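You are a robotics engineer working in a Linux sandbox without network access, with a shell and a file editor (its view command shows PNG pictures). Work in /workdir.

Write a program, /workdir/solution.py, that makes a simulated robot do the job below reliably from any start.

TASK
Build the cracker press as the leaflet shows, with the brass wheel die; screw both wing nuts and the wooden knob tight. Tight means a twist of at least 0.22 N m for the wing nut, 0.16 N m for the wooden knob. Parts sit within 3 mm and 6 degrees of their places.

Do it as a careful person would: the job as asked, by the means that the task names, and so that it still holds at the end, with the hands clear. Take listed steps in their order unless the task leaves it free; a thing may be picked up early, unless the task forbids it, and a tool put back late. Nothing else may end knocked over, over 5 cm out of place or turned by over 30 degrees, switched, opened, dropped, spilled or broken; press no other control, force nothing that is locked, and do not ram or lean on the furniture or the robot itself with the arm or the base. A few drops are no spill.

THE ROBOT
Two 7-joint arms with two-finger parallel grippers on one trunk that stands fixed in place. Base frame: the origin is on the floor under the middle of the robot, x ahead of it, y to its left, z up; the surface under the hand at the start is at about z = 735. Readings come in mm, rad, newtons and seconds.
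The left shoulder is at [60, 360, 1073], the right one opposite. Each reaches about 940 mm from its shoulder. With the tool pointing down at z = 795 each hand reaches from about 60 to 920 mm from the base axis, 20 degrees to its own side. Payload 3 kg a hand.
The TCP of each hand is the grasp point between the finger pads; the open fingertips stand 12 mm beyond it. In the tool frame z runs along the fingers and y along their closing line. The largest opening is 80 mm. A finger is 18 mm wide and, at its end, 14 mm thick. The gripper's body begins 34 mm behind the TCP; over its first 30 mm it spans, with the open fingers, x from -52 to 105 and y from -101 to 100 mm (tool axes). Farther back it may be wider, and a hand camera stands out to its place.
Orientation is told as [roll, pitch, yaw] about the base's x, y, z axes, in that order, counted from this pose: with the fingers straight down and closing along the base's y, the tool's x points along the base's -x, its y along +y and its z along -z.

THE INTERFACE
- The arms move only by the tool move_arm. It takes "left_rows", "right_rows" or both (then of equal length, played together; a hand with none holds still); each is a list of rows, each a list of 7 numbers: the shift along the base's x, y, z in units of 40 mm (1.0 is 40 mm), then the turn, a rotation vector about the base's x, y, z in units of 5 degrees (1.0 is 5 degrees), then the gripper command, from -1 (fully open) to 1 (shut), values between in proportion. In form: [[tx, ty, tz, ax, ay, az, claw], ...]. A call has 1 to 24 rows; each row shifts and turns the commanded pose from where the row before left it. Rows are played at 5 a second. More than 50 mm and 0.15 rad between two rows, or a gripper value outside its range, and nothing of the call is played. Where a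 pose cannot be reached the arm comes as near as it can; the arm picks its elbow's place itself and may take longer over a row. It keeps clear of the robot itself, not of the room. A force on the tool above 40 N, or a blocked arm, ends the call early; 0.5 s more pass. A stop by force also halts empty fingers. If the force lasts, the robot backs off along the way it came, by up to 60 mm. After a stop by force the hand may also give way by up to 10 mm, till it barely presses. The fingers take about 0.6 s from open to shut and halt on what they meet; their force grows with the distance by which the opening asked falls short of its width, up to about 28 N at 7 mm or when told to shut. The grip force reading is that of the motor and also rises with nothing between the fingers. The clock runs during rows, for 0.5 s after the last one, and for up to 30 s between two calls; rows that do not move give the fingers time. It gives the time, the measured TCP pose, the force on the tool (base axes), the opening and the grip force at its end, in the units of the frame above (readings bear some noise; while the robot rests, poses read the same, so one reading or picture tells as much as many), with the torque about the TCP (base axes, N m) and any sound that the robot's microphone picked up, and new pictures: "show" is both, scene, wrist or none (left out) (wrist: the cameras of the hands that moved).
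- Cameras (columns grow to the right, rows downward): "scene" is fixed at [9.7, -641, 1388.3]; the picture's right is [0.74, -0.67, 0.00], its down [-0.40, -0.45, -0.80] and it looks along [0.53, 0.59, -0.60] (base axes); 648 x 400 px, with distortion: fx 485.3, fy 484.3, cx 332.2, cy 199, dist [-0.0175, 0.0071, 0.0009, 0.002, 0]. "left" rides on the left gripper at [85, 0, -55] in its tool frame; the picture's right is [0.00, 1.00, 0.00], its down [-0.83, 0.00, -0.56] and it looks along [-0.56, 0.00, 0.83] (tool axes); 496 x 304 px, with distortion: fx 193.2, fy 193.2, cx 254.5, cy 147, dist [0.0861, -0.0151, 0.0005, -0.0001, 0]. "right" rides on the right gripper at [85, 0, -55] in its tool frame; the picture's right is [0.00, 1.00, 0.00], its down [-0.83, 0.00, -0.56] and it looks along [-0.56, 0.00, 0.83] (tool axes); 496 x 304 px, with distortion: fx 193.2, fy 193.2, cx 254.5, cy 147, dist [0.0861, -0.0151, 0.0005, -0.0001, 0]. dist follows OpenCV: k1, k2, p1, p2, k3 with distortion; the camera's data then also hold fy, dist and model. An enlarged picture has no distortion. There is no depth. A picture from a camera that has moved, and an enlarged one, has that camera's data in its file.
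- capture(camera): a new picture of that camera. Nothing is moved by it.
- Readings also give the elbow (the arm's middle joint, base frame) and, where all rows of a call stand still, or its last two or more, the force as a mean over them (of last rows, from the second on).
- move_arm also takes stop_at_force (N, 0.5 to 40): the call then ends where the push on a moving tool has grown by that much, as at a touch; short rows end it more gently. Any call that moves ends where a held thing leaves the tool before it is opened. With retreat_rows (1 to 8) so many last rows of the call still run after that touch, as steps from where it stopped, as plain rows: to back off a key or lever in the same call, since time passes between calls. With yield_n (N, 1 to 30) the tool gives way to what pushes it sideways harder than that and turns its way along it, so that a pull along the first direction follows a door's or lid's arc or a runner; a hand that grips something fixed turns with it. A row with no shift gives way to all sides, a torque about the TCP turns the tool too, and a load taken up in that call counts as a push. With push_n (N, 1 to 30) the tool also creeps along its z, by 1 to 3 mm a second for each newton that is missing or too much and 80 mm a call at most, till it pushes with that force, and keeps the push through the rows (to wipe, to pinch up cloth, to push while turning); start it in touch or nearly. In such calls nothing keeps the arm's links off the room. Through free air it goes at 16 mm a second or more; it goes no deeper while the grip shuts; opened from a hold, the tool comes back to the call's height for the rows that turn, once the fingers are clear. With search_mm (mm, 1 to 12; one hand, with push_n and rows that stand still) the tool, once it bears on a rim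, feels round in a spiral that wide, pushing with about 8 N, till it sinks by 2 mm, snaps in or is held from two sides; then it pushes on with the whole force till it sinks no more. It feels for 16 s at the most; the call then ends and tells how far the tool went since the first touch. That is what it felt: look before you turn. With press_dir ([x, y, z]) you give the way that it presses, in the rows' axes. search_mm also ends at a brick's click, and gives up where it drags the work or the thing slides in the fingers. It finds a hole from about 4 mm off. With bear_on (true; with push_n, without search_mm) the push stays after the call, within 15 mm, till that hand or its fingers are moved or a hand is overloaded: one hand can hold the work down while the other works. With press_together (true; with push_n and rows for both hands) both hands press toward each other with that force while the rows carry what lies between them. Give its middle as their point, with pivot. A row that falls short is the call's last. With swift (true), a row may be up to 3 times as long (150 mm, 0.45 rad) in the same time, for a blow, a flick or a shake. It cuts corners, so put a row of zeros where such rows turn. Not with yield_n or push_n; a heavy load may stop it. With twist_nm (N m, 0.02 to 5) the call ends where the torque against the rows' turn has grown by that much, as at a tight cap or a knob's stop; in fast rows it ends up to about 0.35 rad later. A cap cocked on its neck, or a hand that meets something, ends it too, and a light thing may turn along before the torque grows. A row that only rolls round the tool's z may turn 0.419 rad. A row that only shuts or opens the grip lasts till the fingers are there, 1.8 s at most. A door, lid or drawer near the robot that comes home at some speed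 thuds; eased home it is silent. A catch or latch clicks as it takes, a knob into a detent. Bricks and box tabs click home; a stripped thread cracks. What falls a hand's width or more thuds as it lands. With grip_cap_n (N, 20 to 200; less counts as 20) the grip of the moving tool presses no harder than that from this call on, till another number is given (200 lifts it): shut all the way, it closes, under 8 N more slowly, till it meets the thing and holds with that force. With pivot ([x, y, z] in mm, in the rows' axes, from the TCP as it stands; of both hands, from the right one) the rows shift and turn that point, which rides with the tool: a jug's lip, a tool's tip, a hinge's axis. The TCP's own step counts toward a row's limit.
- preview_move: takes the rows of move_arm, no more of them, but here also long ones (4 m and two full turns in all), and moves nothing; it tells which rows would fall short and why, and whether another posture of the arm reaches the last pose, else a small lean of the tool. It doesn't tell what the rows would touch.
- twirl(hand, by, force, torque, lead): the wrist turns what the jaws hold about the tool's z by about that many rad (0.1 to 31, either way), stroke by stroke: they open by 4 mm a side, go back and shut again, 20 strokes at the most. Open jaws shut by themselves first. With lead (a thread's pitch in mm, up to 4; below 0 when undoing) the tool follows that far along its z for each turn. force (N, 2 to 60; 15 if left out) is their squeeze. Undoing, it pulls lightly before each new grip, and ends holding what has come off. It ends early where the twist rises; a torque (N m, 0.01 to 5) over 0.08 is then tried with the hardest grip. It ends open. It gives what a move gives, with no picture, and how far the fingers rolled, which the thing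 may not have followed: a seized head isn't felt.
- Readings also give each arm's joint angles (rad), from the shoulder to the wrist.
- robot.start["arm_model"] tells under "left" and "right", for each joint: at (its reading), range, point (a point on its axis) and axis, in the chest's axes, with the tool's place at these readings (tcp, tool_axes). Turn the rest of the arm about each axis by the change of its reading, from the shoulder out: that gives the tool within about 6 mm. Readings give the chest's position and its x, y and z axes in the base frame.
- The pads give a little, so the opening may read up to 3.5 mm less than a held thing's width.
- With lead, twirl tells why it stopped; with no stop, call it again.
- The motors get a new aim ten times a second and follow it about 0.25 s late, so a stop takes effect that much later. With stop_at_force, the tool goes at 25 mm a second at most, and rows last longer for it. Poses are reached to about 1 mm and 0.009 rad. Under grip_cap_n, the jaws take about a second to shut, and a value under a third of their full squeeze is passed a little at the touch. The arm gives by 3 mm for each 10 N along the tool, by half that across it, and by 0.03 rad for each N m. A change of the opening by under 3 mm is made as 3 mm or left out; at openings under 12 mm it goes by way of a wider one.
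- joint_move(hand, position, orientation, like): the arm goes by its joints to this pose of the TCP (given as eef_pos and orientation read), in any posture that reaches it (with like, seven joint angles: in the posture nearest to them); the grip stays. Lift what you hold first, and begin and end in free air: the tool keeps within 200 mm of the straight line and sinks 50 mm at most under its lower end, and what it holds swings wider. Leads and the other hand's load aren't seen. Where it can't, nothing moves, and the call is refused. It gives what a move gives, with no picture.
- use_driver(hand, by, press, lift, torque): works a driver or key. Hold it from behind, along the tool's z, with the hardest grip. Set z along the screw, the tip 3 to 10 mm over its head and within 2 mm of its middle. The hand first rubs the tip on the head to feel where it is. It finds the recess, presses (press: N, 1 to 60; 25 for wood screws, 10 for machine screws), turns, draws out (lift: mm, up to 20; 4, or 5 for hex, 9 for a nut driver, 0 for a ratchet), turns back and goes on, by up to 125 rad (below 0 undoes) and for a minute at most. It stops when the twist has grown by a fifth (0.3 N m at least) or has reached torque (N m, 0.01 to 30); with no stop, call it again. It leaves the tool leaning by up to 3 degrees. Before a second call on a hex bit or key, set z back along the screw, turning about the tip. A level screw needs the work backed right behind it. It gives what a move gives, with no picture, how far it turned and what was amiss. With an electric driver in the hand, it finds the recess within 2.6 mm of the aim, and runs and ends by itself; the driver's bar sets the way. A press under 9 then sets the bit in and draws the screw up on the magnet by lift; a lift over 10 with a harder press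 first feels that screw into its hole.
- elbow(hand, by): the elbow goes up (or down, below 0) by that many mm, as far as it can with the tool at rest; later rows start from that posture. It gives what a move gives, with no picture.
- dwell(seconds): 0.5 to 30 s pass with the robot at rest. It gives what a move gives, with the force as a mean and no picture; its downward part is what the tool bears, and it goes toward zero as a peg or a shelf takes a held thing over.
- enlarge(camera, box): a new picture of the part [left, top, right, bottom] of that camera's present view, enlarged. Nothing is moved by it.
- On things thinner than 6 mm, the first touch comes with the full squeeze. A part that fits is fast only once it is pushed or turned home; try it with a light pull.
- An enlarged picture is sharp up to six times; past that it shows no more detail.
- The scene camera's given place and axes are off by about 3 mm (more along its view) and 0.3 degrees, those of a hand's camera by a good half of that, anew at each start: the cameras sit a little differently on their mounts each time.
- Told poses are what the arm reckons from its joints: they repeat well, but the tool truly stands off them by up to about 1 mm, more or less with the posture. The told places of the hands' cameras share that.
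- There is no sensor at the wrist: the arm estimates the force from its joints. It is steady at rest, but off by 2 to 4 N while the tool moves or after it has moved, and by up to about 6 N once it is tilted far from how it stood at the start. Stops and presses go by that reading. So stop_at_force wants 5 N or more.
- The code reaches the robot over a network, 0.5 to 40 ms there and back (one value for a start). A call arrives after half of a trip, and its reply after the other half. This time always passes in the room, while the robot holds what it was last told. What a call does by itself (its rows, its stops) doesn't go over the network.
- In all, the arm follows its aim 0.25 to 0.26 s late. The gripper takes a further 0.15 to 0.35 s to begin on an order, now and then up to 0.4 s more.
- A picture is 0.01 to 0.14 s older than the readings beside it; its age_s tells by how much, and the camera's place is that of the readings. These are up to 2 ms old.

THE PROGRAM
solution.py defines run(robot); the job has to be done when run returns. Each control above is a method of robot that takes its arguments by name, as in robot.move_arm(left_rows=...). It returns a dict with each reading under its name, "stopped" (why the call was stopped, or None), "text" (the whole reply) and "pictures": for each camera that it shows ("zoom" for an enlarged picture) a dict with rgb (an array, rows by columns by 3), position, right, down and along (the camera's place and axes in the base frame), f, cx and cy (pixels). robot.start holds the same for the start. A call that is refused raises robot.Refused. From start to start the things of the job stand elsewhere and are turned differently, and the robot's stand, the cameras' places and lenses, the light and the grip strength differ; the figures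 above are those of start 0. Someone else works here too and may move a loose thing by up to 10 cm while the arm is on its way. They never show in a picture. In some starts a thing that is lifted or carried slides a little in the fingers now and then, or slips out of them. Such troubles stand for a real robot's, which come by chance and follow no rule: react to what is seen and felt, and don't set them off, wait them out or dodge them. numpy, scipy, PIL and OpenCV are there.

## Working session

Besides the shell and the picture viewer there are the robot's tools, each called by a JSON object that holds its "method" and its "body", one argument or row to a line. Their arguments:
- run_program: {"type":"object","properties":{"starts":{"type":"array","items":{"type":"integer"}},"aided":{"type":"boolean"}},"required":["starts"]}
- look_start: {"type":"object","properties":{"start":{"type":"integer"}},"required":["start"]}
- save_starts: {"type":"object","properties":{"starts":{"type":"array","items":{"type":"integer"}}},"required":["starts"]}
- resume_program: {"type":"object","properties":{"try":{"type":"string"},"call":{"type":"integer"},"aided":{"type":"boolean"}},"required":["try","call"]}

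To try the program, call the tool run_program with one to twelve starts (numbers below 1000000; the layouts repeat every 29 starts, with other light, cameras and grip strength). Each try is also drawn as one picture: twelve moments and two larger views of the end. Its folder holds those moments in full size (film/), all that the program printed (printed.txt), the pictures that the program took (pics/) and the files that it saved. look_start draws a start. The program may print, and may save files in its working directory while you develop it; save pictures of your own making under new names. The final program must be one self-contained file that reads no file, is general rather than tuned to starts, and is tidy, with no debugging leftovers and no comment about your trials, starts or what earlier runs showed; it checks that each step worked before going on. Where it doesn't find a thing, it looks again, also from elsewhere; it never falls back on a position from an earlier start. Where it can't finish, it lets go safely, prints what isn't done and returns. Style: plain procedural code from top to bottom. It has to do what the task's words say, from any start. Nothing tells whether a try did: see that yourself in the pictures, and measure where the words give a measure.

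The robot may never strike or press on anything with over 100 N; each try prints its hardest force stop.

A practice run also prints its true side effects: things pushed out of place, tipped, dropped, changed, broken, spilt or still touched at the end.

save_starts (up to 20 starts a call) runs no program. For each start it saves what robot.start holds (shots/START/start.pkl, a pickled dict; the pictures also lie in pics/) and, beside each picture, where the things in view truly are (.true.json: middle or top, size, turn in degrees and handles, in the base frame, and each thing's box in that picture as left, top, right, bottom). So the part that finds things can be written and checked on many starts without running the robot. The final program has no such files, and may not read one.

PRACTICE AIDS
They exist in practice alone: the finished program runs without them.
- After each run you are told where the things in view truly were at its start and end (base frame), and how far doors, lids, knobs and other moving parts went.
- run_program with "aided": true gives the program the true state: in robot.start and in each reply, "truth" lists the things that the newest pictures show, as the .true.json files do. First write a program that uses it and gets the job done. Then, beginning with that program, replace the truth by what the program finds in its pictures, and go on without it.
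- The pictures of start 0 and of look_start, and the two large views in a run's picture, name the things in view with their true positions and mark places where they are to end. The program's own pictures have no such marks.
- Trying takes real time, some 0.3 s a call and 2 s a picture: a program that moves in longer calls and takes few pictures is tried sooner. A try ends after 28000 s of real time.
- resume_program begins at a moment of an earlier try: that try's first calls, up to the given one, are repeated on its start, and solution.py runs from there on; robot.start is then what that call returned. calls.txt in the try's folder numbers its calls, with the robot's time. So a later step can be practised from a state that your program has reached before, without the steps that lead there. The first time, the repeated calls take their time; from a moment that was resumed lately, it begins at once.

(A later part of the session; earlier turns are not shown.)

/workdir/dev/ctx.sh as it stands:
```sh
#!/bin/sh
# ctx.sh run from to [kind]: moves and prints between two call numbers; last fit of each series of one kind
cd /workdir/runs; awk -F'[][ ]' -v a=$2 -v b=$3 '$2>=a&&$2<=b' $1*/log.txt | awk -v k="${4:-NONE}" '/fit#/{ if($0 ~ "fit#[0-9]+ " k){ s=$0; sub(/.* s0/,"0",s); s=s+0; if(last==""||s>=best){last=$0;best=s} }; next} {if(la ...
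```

```bash
cd /workdir/dev; ./ctx.sh 034_start37 385 562 nut 140 | grep -v "mv . .* w79\.\|look_at_seat\|find nut" | cut -c1-140 | head -150
```

```text
[385 646s]    mv l 16 (459.7 429.7 1029.6 y0.1 t0.1) w28.2 q7 -8   
[386 648s]    mv r 9 (572.3 -297.0 915.1 y-17.0 t29.9) w51.2 q7 28   
[387 648s] fit#593 nut [121] (573.5 -298.7 750.4 h-110.8 t90.5) moved [ 1.4 -0.4  1.1] s0.64 err [-0.3  0.1  0.3] yaw -109 tilt 90
[388 651s]    mv r 9 (573.6 -297.3 795.0 y-16.9 t29.8) w51.2 q7 30   
[389 651s] fit#633 nut [122] (574.5 -298.8 749.3 h-109.7 t90.0) moved [-0.1  0.  -0. ] s0.77 err [ 0.6 -0.2 -0.7] yaw -109 tilt 90
[390 654s]    mv r 3 (574.0 -298.0 775.6 y-19.9 t30.0) w51.2 q7 32   
[391 656s]    mv r 4 (574.1 -298.9 758.8 y-19.9 t29.9) w51.2 q7 32 {7.0} STOP the force on the tool changed by as much as was asked; the com
[392 657s]    mv r 1 (574.7 -298.5 760.1 y-19.9 t29.8) w0.0 q7 32   
[392 657s] PRINT nut: the nut is not between the fingers
[393 658s]    mv r 1 (573.3 -298.5 758.9 y-19.9 t29.8) w12.2 q7 32   
[394 659s]    mv r 6 (573.6 -298.6 798.9 y-19.9 t29.8) w12.2 q7 31   
[395 662s]    mv r 13 (560.0 -260.9 1020.1 y-68.4 t15.0) w80.0 q7 65   
[397 666s]    mv r 13 (534.6 -303.1 1019.9 y6.8 t15.1) w80.0 q7 0   
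[399 669s]    mv r 12 (568.1 -337.8 1019.7 y81.7 t15.1) w80.0 q7 -66   
[400 669s] fit#655 nut [123, 124, 125] (690.0 62.9 909.0 h-123.1 t0.0) moved [0. 0. 0.] s0.00 err [ 26.  109.9  -0.5] yaw -31 tilt 0
[400 669s] fit#667 nut [123, 124, 125] (690.0 62.9 921.0 h-133.1 t0.0) moved [0. 0. 0.] s0.00 err [ 26.  109.9  11.5] yaw -31 tilt 0
[400 669s] find_anyhow -> ('(566.2 -289.7 749.3 h-100.3 t90.0)', (0.5757817463777203)) cpu 3.6
[400 669s] plan_shift -> None cpu 0.6
[400 669s] plan_shove -> ('right', '(557.0 -248.2 759.8 y19.7 t42.0)', array([ 11.8, -32.9])) cpu 31.6
[401 702s]    mv r 12 (555.9 -247.8 915.9 y19.9 t41.8) w0.0 q7 9   
[402 702s] fit#684 nut [126] (567.5 -289.6 744.0 h-96.8 t90.0) moved [-0.3  1.2 -1.2] s0.61 err [ 1.1 -0.3 -6. ] yaw -100 tilt 90
[403 706s]    mv r 12 (556.3 -247.8 789.9 y19.7 t42.0) w0.0 q7 12   
[404 708s]    mv r 8 (556.4 -248.0 759.9 y19.8 t42.0) w0.0 q7 12 {7.0}  
[405 710s]    mv r 9 (567.8 -281.6 759.7 y19.7 t42.0) w0.0 q7 10 {15}  
[406 712s]    mv r 2 (566.4 -276.6 759.9 y19.7 t42.0) w0.0 q7 10   
[407 714s]    mv r 9 (566.3 -276.1 849.2 y19.8 t42.0) w0.0 q7 8   
[408 714s] fit#698 nut [127] (575.6 -317.7 746.5 h-91.7 t89.9) moved [-3.7  0.6 -2.7] s0.55 err [ 0.1 -0.4 -2.5] yaw -92 tilt 90
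[408 714s] plan_put right -> (6, '(729.3 -216.0 751.6 h30.0 t102.0)') cpu 3.7
[408 714s] plan_shift -> ('right', '(0.0 7.5 0.6 y90.0 t124.0)', 37, False) cpu 4.2
[409 721s]    mv r 8 (574.3 -317.3 914.8 y-1.5 t34.3) w50.6 q7 15   
[410 721s] fit#717 nut [128] (575.0 -317.5 749.3 h-93.3 t89.5) moved [-0.1 -0.2 -0. ] s0.64 err [-0.4  0.1  0.4] yaw -92 tilt 90
[411 724s]    mv r 9 (574.7 -317.0 795.1 y-1.5 t34.0) w50.6 q7 18   
[412 724s] fit#752 nut [129] (575.2 -316.9 749.3 h-92.3 t89.9) moved [ 0.1 -0.1  0. ] s0.76 err [-0.2  0.5  0.3] yaw -92 tilt 90
[413 727s]    mv r 3 (574.6 -317.6 775.9 y-2.5 t34.1) w50.6 q7 19   
[414 728s]    mv r 4 (574.7 -316.9 756.6 y-2.5 t34.1) w50.6 q7 19 {7.0}  
[415 729s]    mv r 1 (575.9 -316.4 758.5 y-2.4 t34.1) w18.2 q7 19   
[415 729s] PRINT nut: the nut is not between the fingers
[416 731s]    mv r 1 (575.9 -316.4 758.5 y-2.5 t34.1) w30.4 q7 19   
[417 732s]    mv r 6 (574.8 -316.6 796.5 y-2.5 t34.1) w30.4 q7 18   
[418 736s]    mv r 16 (561.2 -280.1 1019.8 y-70.1 t14.8) w80.0 q7 65   
[420 739s]    mv r 12 (535.5 -320.8 1019.8 y4.7 t15.2) w80.0 q7 -0   
[422 742s]    mv r 13 (567.5 -357.5 1019.6 y79.9 t15.0) w80.0 q7 -67   
[423 742s] fit#771 nut [130, 131, 132] (690.0 62.9 909.0 h-123.1 t0.0) moved [0. 0. 0.] s0.00 err [ 26.  109.9  -0.5] yaw -31 tilt 0
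[423 742s] fit#783 nut [130, 131, 132] (690.0 62.9 921.0 h-133.1 t0.0) moved [0. 0. 0.] s0.00 err [ 26.  109.9  11.5] yaw -31 tilt 0
[423 742s] find_anyhow -> ('(569.0 -311.6 749.5 h-67.2 t91.1)', (0.5168228126277565)) cpu 4.0
[424 751s]    mv r 22 (545.7 -278.8 1019.9 y-70.0 t15.1) w80.0 q7 63   
[426 755s]    mv r 13 (519.4 -320.2 1019.8 y5.2 t15.2) w80.0 q7 -2   
[428 758s]    mv r 12 (552.2 -354.5 1020.2 y79.8 t15.0) w80.0 q7 -67   
[429 758s] fit#792 nut [133, 134, 135] (690.0 62.9 909.0 h-123.1 t0.0) moved [0. 0. 0.] s0.00 err [ 26.  109.9  -0.5] yaw -31 tilt 0
[429 758s] fit#804 nut [133, 134, 135] (690.0 62.9 921.0 h-133.1 t0.0) moved [0. 0. 0.] s0.00 err [ 26.  109.9  11.5] yaw -31 tilt 0
[429 758s] find_anyhow -> ('(568.9 -311.0 749.5 h-68.8 t91.1)', (0.3342448527332828)) cpu 3.4
[429 758s] fit#813 nut [130, 131, 132] (690.0 62.9 909.0 h-123.1 t0.0) moved [0. 0. 0.] s0.00 err [ 26.  109.9  -0.5] yaw -31 tilt 0
[429 758s] fit#825 nut [130, 131, 132] (690.0 62.9 921.0 h-133.1 t0.0) moved [0. 0. 0.] s0.00 err [ 26.  109.9  11.5] yaw -31 tilt 0
[429 758s] find_anyhow -> ('(683.3 -65.3 911.4 h136.4 t0.0)', (0.13064842812035235)) cpu 3.7
[430 769s]    mv r 20 (656.3 -34.3 1019.9 y-49.6 t14.8) w80.0 q7 78   
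[432 772s]    mv r 12 (646.7 -82.3 1020.1 y25.4 t14.9) w80.0 q7 10   
[434 776s]    mv r 12 (689.6 -103.8 1019.9 y100.7 t15.1) w80.0 q7 -57   
[435 776s] fit#834 nut [136, 137, 138] (690.0 62.9 909.0 h-123.1 t0.0) moved [0. 0. 0.] s0.00 err [ 26.  109.9  -0.5] yaw -31 tilt 0
[435 776s] fit#846 nut [136, 137, 138] (690.0 62.9 921.0 h-133.1 t0.0) moved [0. 0. 0.] s0.00 err [ 26.  109.9  11.5] yaw -31 tilt 0
[435 776s] find_anyhow -> ('(700.7 -72.2 815.7 h-26.6 t90.0)', (0.09499821770840312)) cpu 9.9
[436 788s]    mv l 6 (429.4 299.3 1039.7 y-0.2 t12.1) w80.0 q7 6   
[438 792s]    mv r 16 (429.6 -300.7 1039.5 y-0.2 t11.8) w80.0 q7 -6   
[440 794s]    mv l 6 (519.9 169.1 1040.5 y0.0 t15.1) w80.0 q7 19   
[442 795s]    mv r 6 (519.5 -169.9 1039.7 y0.0 t14.9) w80.0 q7 19   
[444 798s]    mv l 8 (610.1 390.1 1039.2 y0.2 t15.1) w80.0 q7 -2   
[446 800s]    mv r 8 (609.0 -390.4 1040.1 y0.2 t15.1) w80.0 q7 3   
[448 802s]    mv l 8 (720.1 219.3 1039.1 y-0.0 t11.9) w80.0 q7 13   
[450 804s]    mv r 8 (720.4 -219.6 1040.0 y0.2 t12.1) w80.0 q7 23   
[451 804s] fit#852 nut [130, 131, 132, 139, 140, 141, 142, 143, 144, 145, 146] (690.4 65.3 909.1 h175.5 t0.0) moved [0.4 2.3 0.1] s0.19 err 
[451 804s] fit#859 nut [130, 131, 132, 139, 140, 141, 142, 143, 144, 145, 146] (690.9 65.3 915.6 h165.2 t0.0) moved [-0.3 -2.5  0.6] s0.21 e
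[451 804s] find_anyhow -> ('(656.4 116.8 752.5 h87.2 t0.0)', (0.098842634411906)) cpu 27.1
[452 834s]    mv r 11 (459.4 -430.5 1030.2 y0.0 t0.2) w80.0 q7 -22   
[453 838s]    mv l 15 (661.0 156.2 1020.7 y-97.2 t15.2) w80.0 q7 -63   
[455 841s]    mv l 12 (619.5 132.4 1020.5 y-22.1 t14.8) w80.0 q7 3   
[457 844s]    mv l 12 (632.6 85.5 1019.9 y52.8 t14.8) w80.0 q7 69   
[458 844s] fit#874 nut [147, 148, 149] (691.2 63.7 909.1 h-156.1 t0.0) moved [1.2 0.8 0.1] s0.26 err [ 27.2 110.7  -0.4] yaw -31 tilt 0
[458 844s] fit#881 nut [147, 148, 149] (689.4 61.3 917.0 h-163.4 t0.0) moved [1.1 1.3 2. ] s0.28 err [ 25.4 108.3   7.5] yaw -31 tilt 0
[458 844s] find_anyhow -> ('(691.2 63.7 909.1 h-156.1 t0.0)', (0.0)) cpu 2.8
[459 850s]    mv l 10 (720.5 381.0 1039.9 y-0.1 t12.2) w80.0 q7 -1   
[461 852s]    mv r 9 (720.6 -380.3 1039.7 y-0.1 t12.2) w80.0 q7 9   
[463 854s]    mv l 8 (640.0 169.9 1040.3 y0.0 t12.0) w80.0 q7 18   
[465 857s]    mv r 8 (639.6 -170.0 1039.8 y0.0 t12.1) w80.0 q7 27   
[467 859s]    mv l 8 (539.6 380.2 1039.9 y-0.0 t10.0) w80.0 q7 -2   
[469 861s]    mv r 8 (540.0 -379.9 1040.1 y-0.0 t9.9) w80.0 q7 -5   
[471 864s]    mv l 9 (399.3 179.5 1039.1 y0.2 t7.8) w80.0 q7 20   
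[473 866s]    mv r 9 (399.8 -179.9 1040.1 y-0.0 t8.0) w80.0 q7 5   
[474 866s] fit#893 nut [130, 131, 132, 139, 140, 141, 142, 143, 144, 145, 146, 150, 151, 152, 153, 154, 155, 156, 157] (690.6 61.5 909.0 h13
[474 866s] fit#899 nut [130, 131, 132, 139, 140, 141, 142, 143, 144, 145, 146, 150, 151, 152, 153, 154, 155, 156, 157] (690.2 62.6 912.4 h83
[474 866s] find_anyhow -> ('(663.3 92.5 751.2 h108.1 t0.0)', (0.09968109676967185)) cpu 46.6
[475 899s]    mv r 9 (460.0 -430.4 1029.7 y0.2 t0.4) w80.0 q7 -21   
[476 902s]    mv l 16 (670.0 132.9 1020.0 y-99.0 t14.9) w80.0 q7 -64   
[478 906s]    mv l 13 (626.8 109.5 1020.7 y-23.9 t14.8) w80.0 q7 2   
[480 909s]    mv l 13 (638.3 61.8 1019.9 y50.8 t15.2) w80.0 q7 69   
[481 909s] fit#918 nut [158, 159, 160] (690.8 62.7 909.0 h-147.5 t0.0) moved [ 0.8 -0.2 -0. ] s0.25 err [ 26.8 109.7  -0.5] yaw -31 tilt 0
[481 909s] fit#924 nut [158, 159, 160] (694.0 61.5 914.7 h-168.7 t0.0) moved [-3.3  2.5 -0.3] s0.34 err [ 30.  108.5   5.2] yaw -31 tilt 0
[481 909s] find_anyhow -> ('(691.1 59.5 920.9 h-171.6 t0.0)', (0.044269935204965645)) cpu 2.3
[481 909s] fit#935 nut [130, 131, 132, 139, 140, 141, 142, 143, 144, 145, 146, 150, 151, 152, 153, 154, 155, 156, 157] (690.6 61.5 909.0 h13
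[481 909s] fit#941 nut [130, 131, 132, 139, 140, 141, 142, 143, 144, 145, 146, 150, 151, 152, 153, 154, 155, 156, 157] (690.2 62.6 912.4 h83
[481 909s] find_anyhow -> ('(756.4 47.2 753.5 h-2.3 t0.0)', (0.09286837156634996)) cpu 48.7
[482 944s]    mv l 23 (762.0 86.5 1019.6 y-99.2 t15.2) w80.0 q7 -67   
[484 947s]    mv l 12 (712.2 67.3 1019.9 y-24.1 t15.1) w80.0 q7 2   
[486 950s]    mv l 12 (731.1 16.5 1020.3 y50.9 t14.9) w80.0 q7 73   
[487 950s] fit#954 nut [161, 162, 163] (690.3 62.3 909.1 h92.5 t0.0) moved [ 0.3 -0.6  0.1] s0.16 err [ 26.3 109.3  -0.4] yaw -31 tilt 0
[487 950s] fit#968 nut [161, 162, 163] (690.1 63.5 922.5 h79.4 t0.0) moved [0.6 0.1 1.5] s0.14 err [ 26.1 110.5  13. ] yaw -31 tilt 0
[487 950s] find_anyhow -> ('(689.1 61.2 919.9 h-163.7 t0.0)', (0.09438120645897738)) cpu 3.7
[487 950s] plan_shove -> ('right', '(540.1 -333.9 759.8 y6.2 t42.0)', array([76.6, 56.2])) cpu 6.0
[488 963s]    mv l 15 (458.8 429.5 1030.2 y0.1 t0.3) w80.0 q7 -7   
[489 966s]    mv r 9 (540.8 -333.7 915.1 y6.2 t41.8) w0.0 q7 10   
[490 966s] fit#982 nut [164] (569.0 -310.9 745.5 h-68.8 t91.1) moved [0. 0. 0.] s0.00 err [ 1.2  2.3 -6.7] yaw -71 tilt 70
[491 970s]    mv r 12 (540.1 -334.1 790.4 y6.1 t41.9) w0.0 q7 14   
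[492 972s]    mv r 8 (540.1 -333.6 759.6 y6.1 t42.3) w0.0 q7 14 {7.0}  
[493 977s]    mv r 24 (617.3 -278.9 761.2 y6.1 t42.2) w0.0 q7 14 {15}  
[494 978s]    mv r 2 (612.8 -281.0 759.8 y6.1 t41.8) w0.0 q7 15   
[495 981s]    mv r 9 (612.7 -281.4 849.6 y6.1 t41.8) w0.0 q7 15   
[496 981s] fit#991 nut [165] (639.6 -254.6 749.6 h-65.8 t91.1) moved [-1.2  0.2  0. ] s0.06 err [ 3.  13.1 -0.6] yaw -78 tilt 90
[496 981s] plan_put right -> (6, '(739.6 -265.9 750.1 h-30.0 t94.0)') cpu 1.0
[496 981s] plan_shift -> ('right', '(0.0 6.4 2.6 y90.0 t108.0)', 37, False) cpu 1.4
[497 985s]    mv r 8 (639.0 -260.7 914.6 y21.3 t17.2) w49.6 q7 5   
[498 985s] fit#1000 nut [166] (645.6 -258.4 754.9 h-73.5 t90.5) moved [ 0.  -0.8 -0. ] s0.26 err [ 8.5 10.7  4.8] yaw -78 tilt 90
[498 985s] plan_put right -> (6, '(739.7 -215.8 749.7 h-30.0 t92.0)') cpu 1.8
[498 985s] plan_shift -> ('right', '(-0.0 6.3 3.2 y90.0 t104.0)', 37, False) cpu 2.2
[499 990s]    mv r 5 (633.7 -270.9 914.0 y10.2 t14.0) w49.6 q7 12   
[500 990s] fit#1027 nut [167] (636.6 -270.3 749.3 h-80.6 t90.0) moved [ 0.  -0.3  0. ] s0.59 err [-0.8  0.  -0.7] yaw -78 tilt 90
[501 992s]    mv r 9 (633.5 -270.3 795.9 y9.9 t14.0) w49.6 q7 17   
[502 992s] fit#1065 nut [168] (637.3 -269.4 749.2 h-79.2 t90.1) moved [-0.1 -0.5 -0. ] s0.71 err [-0.   0.7 -0.8] yaw -78 tilt 90
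[503 995s]    mv r 3 (633.7 -270.6 775.3 y10.7 t14.0) w49.6 q7 17   
[504 997s]    mv r 4 (633.9 -269.2 756.1 y11.2 t13.8) w49.6 q7 17 {7.0}  
[505 998s]    mv r 1 (634.0 -269.7 755.9 y11.0 t13.9) w16.0 q7 17   
[505 998s] PRINT nut: the nut is not between the fingers
[506 999s]    mv r 1 (634.0 -269.7 755.8 y11.0 t13.9) w28.2 q7 17   
[507 1000s]    mv r 6 (634.2 -269.8 795.3 y11.0 t13.9) w28.2 q7 16   
[508 1004s]    mv r 17 (620.6 -231.8 1020.4 y-66.2 t14.7) w80.0 q7 72   
[510 1008s]    mv r 13 (597.4 -275.6 1019.8 y9.2 t14.9) w80.0 q7 7   
[512 1011s]    mv r 12 (632.5 -309.6 1020.1 y83.8 t14.9) w80.0 q7 -58   
[513 1011s] fit#1074 nut [169, 170, 171] (690.0 62.9 909.0 h-123.1 t0.0) moved [0. 0. 0.] s0.00 err [ 26.  109.9  -0.5] yaw -31 tilt 0
[513 1011s] fit#1086 nut [169, 170, 171] (690.0 62.9 921.0 h-133.1 t0.0) moved [0. 0. 0.] s0.00 err [ 26.  109.9  11.5] yaw -31 tilt 0
[513 1011s] find_anyhow -> ('(623.3 -263.2 749.2 h-90.3 t88.6)', (0.5742674507595682)) cpu 4.7
[513 1011s] plan_put right -> (6, '(741.8 -217.5 750.1 h-45.0 t94.0)') cpu 1.8
[513 1011s] plan_shift -> ('right', '(0.0 6.8 2.5 y90.0 t108.0)', 37, False) cpu 2.3
[514 1022s]    mv r 14 (620.9 -263.5 914.7 y-0.4 t19.3) w49.9 q7 20   
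[515 1022s] fit#1103 nut [172] (624.5 -264.5 742.1 h-95.7 t88.4) moved [ 1.3  1.3 -3.1] s0.62 err [ 1.1 -0.4 -7.6] yaw -92 tilt 90
[516 1024s]    mv r 9 (620.8 -263.7 795.4 y-0.2 t19.3) w49.9 q7 23   
[517 1024s] fit#1141 nut [173] (623.7 -263.3 749.1 h-93.3 t88.1) moved [-0.1 -0.7 -0.1] s0.70 err [ 0.3  0.2 -0.5] yaw -92 tilt 90
[518 1028s]    mv r 3 (620.7 -263.7 775.9 y-2.5 t19.8) w49.9 q7 25   
[519 1029s]    mv r 4 (621.2 -262.8 756.1 y-2.4 t19.8) w49.9 q7 25 {7.0}  
[520 1031s]    mv r 1 (622.7 -263.3 759.7 y-2.4 t19.7) w19.8 q7 25   
[520 1031s] PRINT nut: the nut is not between the fingers
[521 1033s]    mv r 1 (623.5 -263.7 761.4 y-2.5 t19.7) w31.7 q7 25   
[522 1034s]    mv r 6 (621.3 -263.0 796.1 y-2.5 t19.7) w31.7 q7 25   
[523 1038s]    mv r 15 (606.8 -227.3 1020.1 y-65.4 t15.1) w80.0 q7 70   
```

```bash
cd /workdir/runs; for d in 028_* 029_* 030_* 031_* 032_* 033_* 034_*; do [ -f $d/log.txt ] || continue; awk -v d=$d '/plan_shift -> \(/{ps=$0; sub(/.*-> /,"",ps); sub(/cpu.*/,"",ps)} /fit#[0-9]+ /{k=$4; if($0~/ nut /){nf=$0}} /stop_at_force.: 7/{feel=1; fl=$0; next} /mv . 1 /{ if(feel && ps!="" && k=="nut" && fl !~ /w0.0/){ w=$0; sub(/.*\) w/,"",w); sub(/ .*/,"",w); t=fl; sub(/.*mv /,"",t); sub(/ F .*/,"",t); s=(fl~/STOP/)?"STOP":""; n=nf; sub(/.*yaw/,"yaw",n); print d, $1, ps, t, s, "-> w" w, n; ps=""}} /mv /{feel=0}' $d/log.txt; done | cut -c1-190
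```

```text
028_start12 [399 ('right', '(0.0 15.0 6.1 y90.0 t89.6)', 16)  r 3 (633.9 -87.6 764.5 y31.2 t0.6) w28.8  -> w14.0 yaw -58 tilt 90
028_start12 [413 ('right', '(-0.0 6.6 11.1 y90.0 t68.0)', 37)  r 4 (618.9 -123.9 756.5 y74.0 t20.3) w49.6  -> w35.2 yaw -15 tilt 90
028_start12 [511 ('right', '(0.0 6.7 10.3 y90.0 t72.0)', 37)  r 4 (744.2 -179.2 756.2 y175.4 t18.2) w49.6  -> w35.6 yaw 86 tilt 90
028_start4 [293 ('right', '(0.0 6.0 12.5 y90.0 t64.0)', 37)  r 5 (563.0 -233.9 756.1 y-59.5 t27.9) w49.6 STOP -> w35.3 yaw -150 tilt 90
028_start4 [391 ('right', '(0.0 15.0 6.2 y-0.0 t89.3)', 13)  r 3 (695.8 -96.6 758.5 y112.1 t0.0) w25.4  -> w11.5 yaw 113 tilt 90
028_start4 [405 ('right', '(0.0 6.8 11.3 y90.0 t68.0)', 37)  r 4 (716.1 -77.8 751.0 y161.7 t21.2) w49.6  -> w36.0 yaw 72 tilt 90
028_start5 [257 ('right', '(0.0 7.0 11.4 y90.0 t68.0)', 37)  r 4 (608.7 -325.9 756.0 y-54.8 t22.3) w50.0  -> w35.3 yaw -145 tilt 90
028_start5 [273 ('right', '(0.0 7.3 12.5 y90.0 t64.0)', 37)  r 4 (613.3 -371.4 757.0 y84.4 t26.0) w50.0  -> w35.7 yaw 174 tilt 90
028_start5 [371 ('right', '(0.0 6.7 10.3 y90.0 t72.0)', 37)  r 4 (490.4 -89.4 755.8 y155.4 t17.9) w50.2  -> w36.7 yaw 65 tilt 90
028_start6 [260 ('right', '(0.0 15.0 6.0 y0.0 t90.1)', 13)  r 3 (524.2 -284.2 764.9 y45.4 t0.4) w25.8  -> w11.6 yaw -134 tilt 90
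028_start6 [274 ('right', '(0.0 7.3 12.4 y90.0 t64.0)', 37)  r 4 (556.6 -264.0 757.0 y-28.3 t25.5) w49.6  -> w35.7 yaw -118 tilt 90
028_start6 [373 ('right', '(-0.0 15.0 6.0 y-0.0 t89.9)', 13)  r 3 (553.3 -398.6 764.7 y25.9 t0.2) w25.1  -> w11.6 yaw 27 tilt 90
028_start6 [387 ('right', '(-0.0 6.9 11.3 y90.0 t68.0)', 37)  r 4 (585.2 -365.4 756.2 y134.8 t22.1) w49.6  -> w35.7 yaw 46 tilt 90
029_start10 [343 ('right', '(0.0 15.0 6.0 y180.0 t90.2)', 13)  r 3 (464.9 -282.3 764.6 y-17.1 t0.3) w25.2  -> w11.6 yaw -17 tilt 90
029_start10 [357 ('right', '(0.0 7.0 11.4 y90.0 t68.0)', 37)  r 4 (471.6 -261.2 756.3 y150.5 t22.1) w49.6  -> w35.6 yaw 59 tilt 90
029_start11 [301 ('right', '(0.0 7.2 17.7 y-90.0 t44.0)', 37)  r 4 (556.7 -283.2 756.3 y-68.6 t46.0) w50.0  -> w35.7 yaw 22 tilt 90
029_start11 [336 ('right', '(0.0 7.3 12.6 y90.0 t64.0)', 37)  r 4 (752.4 -370.3 756.1 y62.8 t26.9) w49.8  -> w35.0 yaw -26 tilt 90
029_start13 [260 ('right', '(0.0 15.0 6.0 y90.0 t90.2)', 16)  r 3 (475.4 -154.3 763.9 y80.7 t1.4) w29.0  -> w14.2 yaw -9 tilt 90
029_start13 [274 ('right', '(0.0 6.8 13.1 y90.0 t60.0)', 37)  r 4 (506.3 -314.5 756.5 y45.4 t28.0) w50.2  -> w37.0 yaw -45 tilt 90
029_start13 [372 ('right', '(0.0 7.2 17.7 y-90.0 t44.0)', 37)  r 4 (478.5 -248.6 756.9 y-14.3 t45.8) w50.2  -> w36.3 yaw 75 tilt 90
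029_start14 [396 ('right', '(0.0 6.9 11.3 y90.0 t68.0)', 37)  r 4 (467.4 -388.4 750.5 y137.6 t22.0) w49.9  -> w36.5 yaw 47 tilt 90
029_start2 [321 ('left', '(35.0 0.0 17.0 y180.0 t24.0)', 52)  r 5 (583.1 -381.5 758.2 y98.3 t0.2) w29.9  -> w15.9 yaw -82 tilt 0
029_start2 [406 ('right', '(0.0 15.0 6.0 y0.0 t90.0)', 13)  r 3 (541.6 -227.7 758.2 y114.4 t0.2) w25.2  -> w11.4 yaw 115 tilt 90
029_start2 [437 ('right', '(0.0 6.9 11.3 y90.0 t68.0)', 37)  r 4 (671.4 -171.3 750.6 y145.6 t21.5) w49.9  -> w34.8 yaw 57 tilt 90
029_start7 [315 ('right', '(0.0 15.0 6.0 y90.0 t90.0)', 16)  r 3 (505.4 -311.0 764.1 y3.9 t0.2) w28.9  -> w14.2 yaw -85 tilt 90
029_start7 [329 ('right', '(0.0 7.0 11.3 y90.0 t68.0)', 37)  r 4 (529.6 -318.9 756.8 y44.5 t21.9) w50.2  -> w35.2 yaw -45 tilt 90
029_start7 [361 ('right', '(-0.0 7.2 12.4 y90.0 t64.0)', 37)  r 4 (519.8 -184.9 750.7 y-42.5 t26.3) w49.7  -> w36.6 yaw 47 tilt 90
029_start7 [461 ('right', '(0.0 6.5 12.4 y90.0 t64.0)', 37)  r 5 (512.3 -396.0 756.3 y10.3 t26.4) w50.0  -> w35.2 yaw -79 tilt 90
029_start8 [258 ('right', '(-0.0 15.0 6.0 y-90.0 t90.0)', 16)  r 3 (554.2 -206.2 764.2 y30.8 t0.1) w28.8  -> w14.2 yaw 121 tilt 90
029_start8 [273 ('left', '(0.0 6.6 11.1 y90.0 t68.0)', 37)  l 4 (613.7 -228.7 756.8 y-103.0 t20.3) w49.9  -> w35.1 yaw 165 tilt 90
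030_start0 [363 ('right', '(0.0 15.0 6.0 y-90.0 t90.1)', 16)  r 3 (511.2 -456.9 764.6 y7.8 t0.4) w28.3  -> w14.2 yaw 98 tilt 90
030_start0 [377 ('right', '(0.0 7.6 15.9 y-90.0 t52.0)', 37)  r 4 (636.6 -382.4 756.5 y59.7 t40.5) w50.2  -> w36.7 yaw 150 tilt 90
030_start7 [379 ('right', '(0.0 15.0 6.0 y90.0 t90.0)', 16)  r 3 (504.7 -311.3 764.2 y4.0 t0.3) w28.9  -> w14.2 yaw -85 tilt 90
030_start7 [393 ('right', '(0.0 6.9 11.3 y90.0 t68.0)', 37)  r 4 (528.6 -318.6 756.7 y44.8 t21.4) w50.2  -> w36.4 yaw -45 tilt 90
030_start7 [492 ('right', '(0.0 6.6 12.4 y90.0 t64.0)', 37)  r 4 (512.6 -395.4 756.7 y10.2 t26.2) w50.2  -> w35.2 yaw -79 tilt 90
030_start8 [257 ('right', '(0.0 15.0 5.9 y-90.0 t90.4)', 16)  r 3 (553.9 -207.5 764.4 y31.2 t0.4) w28.8  -> w14.0 yaw 121 tilt 90
030_start8 [272 ('left', '(0.0 6.4 10.1 y90.0 t72.0)', 37)  l 4 (612.1 -228.4 755.5 y-104.0 t16.7) w49.9  -> w35.8 yaw 165 tilt 90
030_start8 [372 ('right', '(0.0 15.0 5.9 y0.0 t90.3)', 13)  r 3 (570.3 -293.7 764.2 y70.7 t0.3) w25.0  -> w11.5 yaw -109 tilt 90
030_start8 [386 ('right', '(0.0 6.8 10.3 y90.0 t72.0)', 37)  r 4 (735.3 -275.6 755.9 y-42.5 t17.8) w49.7  -> w36.0 yaw -133 tilt 90
031_start19 [490 ('right', '(0.0 6.8 13.1 y90.0 t60.0)', 37)  r 4 (542.1 -218.4 756.6 y40.6 t27.6) w49.9  -> w35.3 yaw -50 tilt 90
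031_start19 [588 ('right', '(0.0 4.9 6.5 y90.0 t88.0)', 37)  r 5 (500.8 -269.6 753.6 y81.4 t2.5) w49.9 STOP -> w61.9 yaw -9 tilt 90
031_start19 [603 ('right', '(-0.0 5.0 6.5 y90.0 t88.0)', 37)  r 5 (501.4 -268.8 753.9 y81.2 t2.7) w49.9 STOP -> w61.9 yaw -9 tilt 90
031_start19 [618 ('right', '(0.0 4.9 6.5 y90.0 t88.0)', 37)  r 5 (502.3 -269.4 753.6 y81.3 t2.6) w49.9 STOP -> w61.9 yaw -9 tilt 90
031_start19 [633 ('right', '(0.0 15.0 5.8 y90.0 t90.7)', 16)  r 3 (501.8 -268.8 761.6 y81.1 t0.1) w29.5 STOP -> w41.5 yaw -9 tilt 90
031_start19 [648 ('right', '(0.0 15.0 5.8 y90.0 t90.8)', 16)  r 3 (501.4 -268.6 761.3 y80.7 t0.3) w29.0 STOP -> w7.7 yaw -9 tilt 90
031_start19 [664 ('right', '(0.0 7.3 12.5 y90.0 t64.0)', 37)  r 4 (501.8 -275.2 756.2 y87.3 t26.3) w49.9 STOP -> w61.9 yaw -5 tilt 92
031_start19 [679 ('right', '(0.0 7.3 12.4 y90.0 t64.0)', 37)  r 4 (502.3 -274.3 756.0 y89.9 t26.0) w49.9 STOP -> w61.9 yaw -2 tilt 92
031_start19 [694 ('right', '(-0.0 7.3 12.4 y90.0 t64.0)', 37)  r 4 (502.2 -273.5 755.8 y90.0 t26.1) w49.9 STOP -> w61.9 yaw -1 tilt 91
032_start45 [398 ('left', '(35.0 0.0 17.0 y-0.0 t0.0)', 52, True)  r 5 (399.7 -304.7 757.7 y104.9 t0.1) w29.6  -> w16.0 yaw -75 tilt 0
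032_start45 [506 ('right', '(0.0 15.0 5.9 y0.0 t90.2)', 13, False)  r 3 (360.8 -208.2 764.4 y119.5 t0.4) w24.8  -> w11.6 yaw -61 tilt 90
032_start45 [526 ('right', '(0.0 7.3 12.4 y90.0 t64.0)', 37, True)  r 4 (393.9 -109.0 750.6 y-15.2 t26.1) w49.6  -> w36.8 yaw -106 tilt 90
032_start46 [410 ('right', '(0.0 7.4 15.6 y-90.0 t52.0)', 37, True)  r 4 (406.8 -236.7 756.5 y32.1 t38.0) w50.0  -> w34.9 yaw 122 tilt 90
032_start46 [432 ('right', '(0.0 6.5 10.2 y90.0 t72.0)', 37, True)  r 4 (452.8 -254.1 755.7 y164.3 t17.1) w50.0  -> w34.6 yaw -104 tilt 90
032_start46 [530 ('right', '(0.0 15.0 6.2 y90.0 t89.1)', 16, False)  r 3 (398.3 -167.3 764.9 y101.1 t0.2) w28.1  -> w14.0 yaw 10 tilt 90
032_start46 [549 ('right', '(-0.0 7.0 11.3 y90.0 t68.0)', 37, True)  r 4 (408.2 -73.0 750.6 y62.1 t21.7) w50.0  -> w36.4 yaw -27 tilt 90
032_start46 [567 ('right', '(-0.0 15.0 5.9 y-180.0 t90.3)', 13, False)  r 3 (438.1 -168.0 764.6 y68.8 t0.3) w25.9  -> w11.5 yaw 69 tilt 90
032_start46 [581 ('right', '(0.0 6.7 10.4 y90.0 t72.0)', 37, True)  r 4 (433.5 -218.4 756.4 y148.3 t18.1) w49.7  -> w34.9 yaw 60 tilt 90
032_start47 [328 ('right', '(35.0 0.0 19.7 y-0.0 t8.0)', 52, True)  r 5 (514.3 -259.5 757.9 y93.9 t0.2) w29.9  -> w15.9 yaw -86 tilt 0
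032_start47 [354 ('right', '(-0.0 6.8 10.3 y90.0 t72.0)', 37, True)  r 4 (657.0 -171.5 750.5 y52.5 t18.3) w49.9  -> w36.2 yaw -38 tilt 90
032_start47 [463 ('right', '(0.0 7.0 12.4 y90.0 t64.0)', 37, True)  r 4 (500.2 -31.0 750.2 y75.2 t26.1) w49.6  -> w35.4 yaw 166 tilt 90
033_start30 [259 ('left', '(0.0 7.3 12.4 y90.0 t64.0)', 37, True)  l 4 (465.7 -342.6 757.7 y-109.8 t25.7) w49.8  -> w35.3 yaw 161 tilt 90
033_start30 [277 ('right', '(0.0 6.6 10.4 y90.0 t72.0)', 37, True)  r 4 (496.9 -354.8 755.9 y171.5 t18.6) w50.2  -> w36.3 yaw 81 tilt 90
033_start30 [377 ('right', '(0.0 15.0 6.0 y90.0 t89.9)', 16, False)  r 3 (432.2 -199.2 758.4 y39.4 t0.1) w28.1  -> w14.2 yaw -50 tilt 90
033_start30 [392 ('right', '(0.0 7.0 12.3 y90.0 t64.0)', 37, True)  r 4 (471.7 -327.9 756.6 y45.8 t25.4) w50.2  -> w36.6 yaw -45 tilt 90
033_start31 [298 ('left', '(35.0 0.0 17.0 y180.0 t24.0)', 52, True)  r 5 (582.8 -380.8 758.4 y98.5 t0.3) w29.8  -> w16.3 yaw -82 tilt 0
033_start31 [383 ('right', '(-0.0 15.0 6.0 y-0.0 t90.0)', 13, False)  r 3 (541.7 -227.3 758.2 y115.3 t0.2) w25.3  -> w11.8 yaw 115 tilt 90
033_start31 [398 ('right', '(0.0 6.7 10.3 y90.0 t72.0)', 37, True)  r 4 (580.7 -198.8 749.9 y150.9 t18.0) w49.6  -> w36.8 yaw 61 tilt 90
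033_start32 [265 ('right', '(-0.0 15.0 6.0 y0.0 t90.0)', 13, False)  r 3 (509.6 -178.2 763.8 y71.3 t0.2) w25.8  -> w11.7 yaw -109 tilt 90
033_start32 [280 ('right', '(-0.0 6.7 10.2 y90.0 t72.0)', 37, True)  r 4 (692.3 -215.1 755.7 y-26.9 t17.4) w49.7  -> w36.1 yaw -118 tilt 90
033_start32 [379 ('right', '(0.0 7.0 12.4 y90.0 t64.0)', 37, True)  r 4 (536.8 -246.8 756.3 y167.9 t25.9) w49.9  -> w36.1 yaw 78 tilt 90
033_start75 [261 ('right', '(0.0 7.4 15.6 y-90.0 t52.0)', 37, True)  r 4 (406.1 -236.8 756.9 y32.0 t38.3) w49.8  -> w35.1 yaw 122 tilt 90
033_start75 [361 ('right', '(0.0 15.0 6.1 y90.0 t89.7)', 16, False)  r 3 (401.6 -167.9 764.2 y98.4 t0.3) w27.9  -> w14.1 yaw 10 tilt 90
033_start75 [376 ('right', '(0.0 6.9 12.2 y90.0 t64.0)', 37, True)  r 4 (407.9 -71.8 750.5 y58.6 t24.7) w50.1  -> w35.6 yaw -30 tilt 90
033_start75 [414 ('right', '(0.0 0.0 17.0 y-0.0 t8.0)', 17, True)  r 5 (415.6 2.7 752.1 y42.4 t8.2) w29.7  -> w16.0 yaw 43 tilt 0
033_start76 [297 ('left', '(35.0 0.0 17.0 y-0.0 t16.0)', 52, True)  r 5 (514.4 -259.6 758.3 y94.0 t0.2) w29.9  -> w16.1 yaw -86 tilt 0
033_start76 [381 ('right', '(-0.0 15.0 6.0 y90.0 t90.2)', 16, False)  r 3 (660.4 -167.6 758.4 y51.8 t0.2) w27.9  -> w14.3 yaw -38 tilt 90
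033_start76 [396 ('right', '(-0.0 6.5 10.2 y90.0 t72.0)', 37, True)  r 4 (668.3 -129.8 749.8 y60.9 t17.2) w50.4  -> w36.5 yaw -30 tilt 90
033_start77 [271 ('right', '(0.0 7.3 13.4 y90.0 t60.0)', 37, True)  r 4 (542.6 -216.6 757.2 y41.4 t29.8) w49.8  -> w34.8 yaw -50 tilt 90
033_start77 [371 ('right', '(0.0 15.0 5.7 y90.0 t91.1)', 16, False)  r 3 (502.7 -267.7 761.8 y81.0 t0.1) w27.9 STOP -> w39.9 yaw -9 tilt 90
033_start77 [386 ('right', '(0.0 15.0 5.7 y90.0 t91.0)', 16, False)  r 3 (502.6 -267.7 761.7 y81.7 t0.1) w28.5 STOP -> w40.5 yaw -9 tilt 90
033_start77 [413 ('right', '(-5.0 15.0 5.9 y-180.0 t90.2)', 13, False)  r 3 (492.5 -292.6 758.1 y-1.3 t0.1) w26.4  -> w11.4 yaw -2 tilt 90
033_start77 [428 ('right', '(-0.0 7.3 12.4 y90.0 t64.0)', 37, True)  r 4 (698.7 -286.2 756.4 y136.1 t26.3) w50.4  -> w34.8 yaw 45 tilt 90
034_start35 [258 ('right', '(0.0 15.0 6.0 y0.0 t89.9)', 13, False)  r 3 (554.2 -399.0 764.3 y26.1 t0.2) w25.8  -> w11.7 yaw 27 tilt 90
034_start35 [273 ('right', '(0.0 7.2 12.4 y90.0 t64.0)', 37, True)  r 4 (582.3 -371.0 756.8 y135.0 t26.2) w49.5  -> w36.0 yaw 44 tilt 90
034_start35 [373 ('right', '(-0.0 15.0 6.0 y180.0 t89.8)', 13, False)  r 3 (525.6 -284.2 764.7 y45.4 t0.7) w25.2  -> w11.7 yaw -134 tilt 90
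034_start35 [388 ('right', '(-0.0 7.4 13.4 y90.0 t60.0)', 37, True)  r 4 (554.0 -267.1 756.7 y-31.1 t29.5) w49.5  -> w36.0 yaw -121 tilt 90
034_start36 [334 ('right', '(0.0 6.6 13.4 y90.0 t60.0)', 37, True)  r 5 (512.3 -395.1 756.3 y10.2 t30.1) w49.6  -> w34.7 yaw -79 tilt 90
034_start36 [434 ('right', '(0.0 15.0 6.0 y90.0 t90.0)', 16, False)  r 3 (506.1 -310.2 764.6 y4.0 t0.1) w28.2  -> w13.9 yaw -85 tilt 90
034_start36 [449 ('right', '(0.0 7.0 12.3 y90.0 t64.0)', 37, True)  r 4 (525.8 -341.9 757.5 y46.4 t24.8) w49.6  -> w35.4 yaw -44 tilt 90
034_start37 [273 ('left', '(5.0 15.0 6.0 y-180.0 t90.0)', 13, False)  l 3 (552.4 -201.6 764.6 y-59.3 t0.2) w25.9  -> w11.5 yaw 121 tilt 90
034_start37 [289 ('right', '(-0.0 7.4 15.6 y-90.0 t52.0)', 37, True)  r 4 (589.8 -200.7 756.6 y-33.1 t37.9) w49.9  -> w36.2 yaw 57 tilt 90
034_start37 [392 ('right', '(-0.0 7.3 1.0 y90.0 t120.0)', 37, False)  r 4 (574.1 -298.9 758.8 y-19.9 t29.9) w51.2 STOP -> w0.0 yaw -109 tilt 90
034_start37 [415 ('right', '(0.0 7.5 0.6 y90.0 t124.0)', 37, False)  r 4 (574.7 -316.9 756.6 y-2.5 t34.1) w50.6  -> w18.2 yaw -92 tilt 90
034_start37 [505 ('right', '(-0.0 6.3 3.2 y90.0 t104.0)', 37, False)  r 4 (633.9 -269.2 756.1 y11.2 t13.8) w49.6  -> w16.0 yaw -78 tilt 90
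034_start37 [520 ('right', '(0.0 6.8 2.5 y90.0 t108.0)', 37, False)  r 4 (621.2 -262.8 756.1 y-2.4 t19.8) w49.9  -> w19.8 yaw -92 tilt 90
034_start37 [543 ('right', '(0.0 7.4 1.0 y90.0 t120.0)', 37, False)  r 4 (588.6 -262.9 757.3 y9.5 t29.7) w49.6  -> w15.4 yaw -80 tilt 90
034_start37 [558 ('right', '(0.0 7.4 0.6 y90.0 t124.0)', 37, False)  r 4 (574.3 -258.8 756.5 y17.8 t34.2) w49.9  -> w18.6 yaw -74 tilt 90
034_start37 [609 ('left', '(-0.0 15.0 6.4 y0.0 t88.5)', 13, False)  l 3 (552.5 -185.7 764.7 y-99.5 t0.0) w25.6  -> w11.5 yaw -99 tilt 90
034_start44 [370 ('right', '(0.0 15.0 6.0 y-180.0 t90.1)', 13, False)  r 4 (663.8 -432.0 764.6 y75.3 t0.1) w25.0  -> w11.6 yaw 75 tilt 90
034_start44 [385 ('right', '(-0.0 6.7 10.3 y90.0 t72.0)', 37, True)  r 4 (730.6 -364.4 756.5 y137.4 t17.6) w49.6  -> w35.9 yaw 46 tilt 90
034_start75 [260 ('right', '(0.0 7.4 15.6 y-90.0 t52.0)', 37, True)  r 4 (406.3 -236.4 757.1 y32.1 t38.6) w49.8  -> w34.9 yaw 122 tilt 90
034_start75 [371 ('right', '(0.0 15.0 6.1 y90.0 t89.7)', 16, False)  r 3 (401.8 -167.6 764.1 y98.0 t0.2) w27.9 STOP -> w14.1 yaw 10 tilt 90
034_start75 [386 ('right', '(0.0 6.9 12.2 y90.0 t64.0)', 37, True)  r 4 (409.5 -73.0 750.7 y58.8 t25.0) w50.1  -> w35.1 yaw -29 tilt 90
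```

```bash
cd /workdir/dev; ls; cat mc.py; cat drops.py; cat ed.py
```

```text
ba.py
bad.py
bad1.pkl
bad2.pkl
bak
build.sh
ctx.sh
dbg1.py
drops.py
e.py
e1.py
e2.py
e3.py
e4.py
e5.py
e6.py
e7.py
ed.py
hook.py
io0.py
lg.sh
lib0.py
list.py
list.txt
m.png
m2.png
mc.py
mc2.py
mont.py
mont0.png
mont12.png
mont18.png
mont6.png
o0.txt
o1.txt
o2.txt
p1_shapes.py
p2_vision.py
p3_motion.py
p4_look.py
p5_take.py
p6_build.py
p7_shift.py
p8_seek.py
p9_job.py
pl0.txt
pl1.txt
plan.py
r1.py
r2.py
r3.py
reg.py
sc.py
stock
stock.py
t.py
t2.py
tv.py
tv2.py
why.py
worse1.pkl
worse2.pkl
from tv import *
import sys,collections,copy
rng=np.random.default_rng(int(sys.argv[1])); N=int(sys.argv[2]); only=sys.argv[3:]
def scenario():
    f=rng.choice(sorted(glob.glob('stock/*.pkl'))); now.things=pickle.load(open(f,'rb')); now.held={}; [t.setdefault('lost',False) for t in now.things]
    base=named('base'); set_pose(base,shift(*base_stride())@base['pose'])
    while True:
        k=rng.integers(14)
        if not only or STEPS[k].kind.split()[0] in only: break
    for step in STEPS[:k]:
        t=loose_parts(step)[0]; t['pose']=seat_of(step,step.seat); t['built']=True
    step=STEPS[k]; t=loose_parts(step)[0]; kind=t['kind']
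    for o in loose_parts(step)[1:]: o['kind2']=o['kind']
    tree=cKDTree(obstacles(t)); mode=rng.choice(['near','press'],p=[.7,.3])
    for _ in range(200):
        c=(t['pose'][:2,3]+rng.normal(0,40,2)) if mode=='near' else base['pose'][:2,3]+rng.normal(0,70,2)
        lean=LYING[kind] if kind in LYING and kind not in('die','dish') and rng.random()<(.3 if kind=='ring' else .6) else 0
        p=shift(*c)@turn('z',rng.uniform(0,360))@resting(kind,lean,floor_at((*c,0)))
        pts=apply(p,SHAPES[kind]['skin']); loc=apply(inverse(base['pose']),pts)
        if tree.query(pts)[0].min()>3.6 and not (np.abs(loc[:,:2])<(85,55)).all(1).any() and len({floor_at(q) for q in pts[::20]})==1: t['pose']=p; return f[6:-4],k,step,t,mode
    return scenario()
def solve(step,t):
    log=[]
    for n in range(5):
        if plan_grasp(t,step,t['pose'])[1]: return True,log
        try: hand,grasp,cock,width=plan_shift(t,step)
        except Setback: return False,log
        pose=plan_put(hand,t,inverse(grasp),width,step)[1]; t['pose']=at_rest(pose); log.append(round(tilt(pose)))
    return False,log
if __name__=='__main__':
  R=collections.defaultdict(list); bad=[]
  for n in range(N):
    s,k,step,t,mode=scenario(); st=copy.deepcopy(now.things); idx=[o is t for o in now.things].index(True); lying=tilt(t['pose'])>45
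    ok,log=solve(step,t); R[step.kind,lying].append(ok)
    if not ok: bad.append((s,k,idx,st,mode,log))
  for k in sorted(R): print(k,'%d/%d'%(sum(R[k]),len(R[k])),end='; ')
  pickle.dump(bad,open('bad%s.pkl'%sys.argv[1],'wb'))
# practice only: opens the fingers at a random moment of a carry, to try the recovery
DROP = SimpleNamespace(p=0.6, fuse=None, done=set(), rng=np.random.default_rng(int(os.getcwd().split('start')[-1].split('_')[0]) + 1000))
_lift_off = lift_off
def lift_off(hand):
    key = (parts_built(), now.held[hand]['kind']); DROP.fuse = None
    if key not in DROP.done:
        DROP.done.add(key)
        if DROP.rng.random() < (0.15 if key[0] < 7 else 0.45 if key[0] < 10 else 0.9): DROP.fuse = 2 + int(DROP.rng.exponential(20))
    _lift_off(hand)
_play = play
def play(hand, poses, **options):
    if hand not in now.held: DROP.fuse = None if not now.held else DROP.fuse
    if hand in now.held and DROP.fuse is not None and 'push_n' not in options:
        if DROP.fuse < len(poses):
            k, DROP.fuse, thing = DROP.fuse, None, now.held[hand]
            poses = (poses + poses[-1:] * 4)[:k + 4]
            if k > 20: _play(hand, poses[:k - 4]); poses, k = poses[k - 4:], 4
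            rows = rows_through(hand, poses)
            for row in rows[k:]: row[6] = claw_for(thing['width'] + 9)
            L('TEST DROP', thing['kind'], T(poses[k]))
            now.reading = now.robot.move_arm(**{hand + '_rows': rows}); now.aim[hand] = tcp(hand)
            return _play(hand, [now.aim[hand]])
        DROP.fuse -= len(poses)
    return _play(hand, poses, **options)
def sub(f,a,b,n=1):
    s=open(f).read(); assert s.count(a)>=1,(f,a); assert n==0 or s.count(a)==n,(f,a,s.count(a)); open(f,'w').write(s.replace(a,b))
def between(f,a,b,new):
    s=open(f).read(); i=s.index(a); j=s.index(b,i) if b else len(s); open(f,'w').write(s[:i]+new+s[j:])
```

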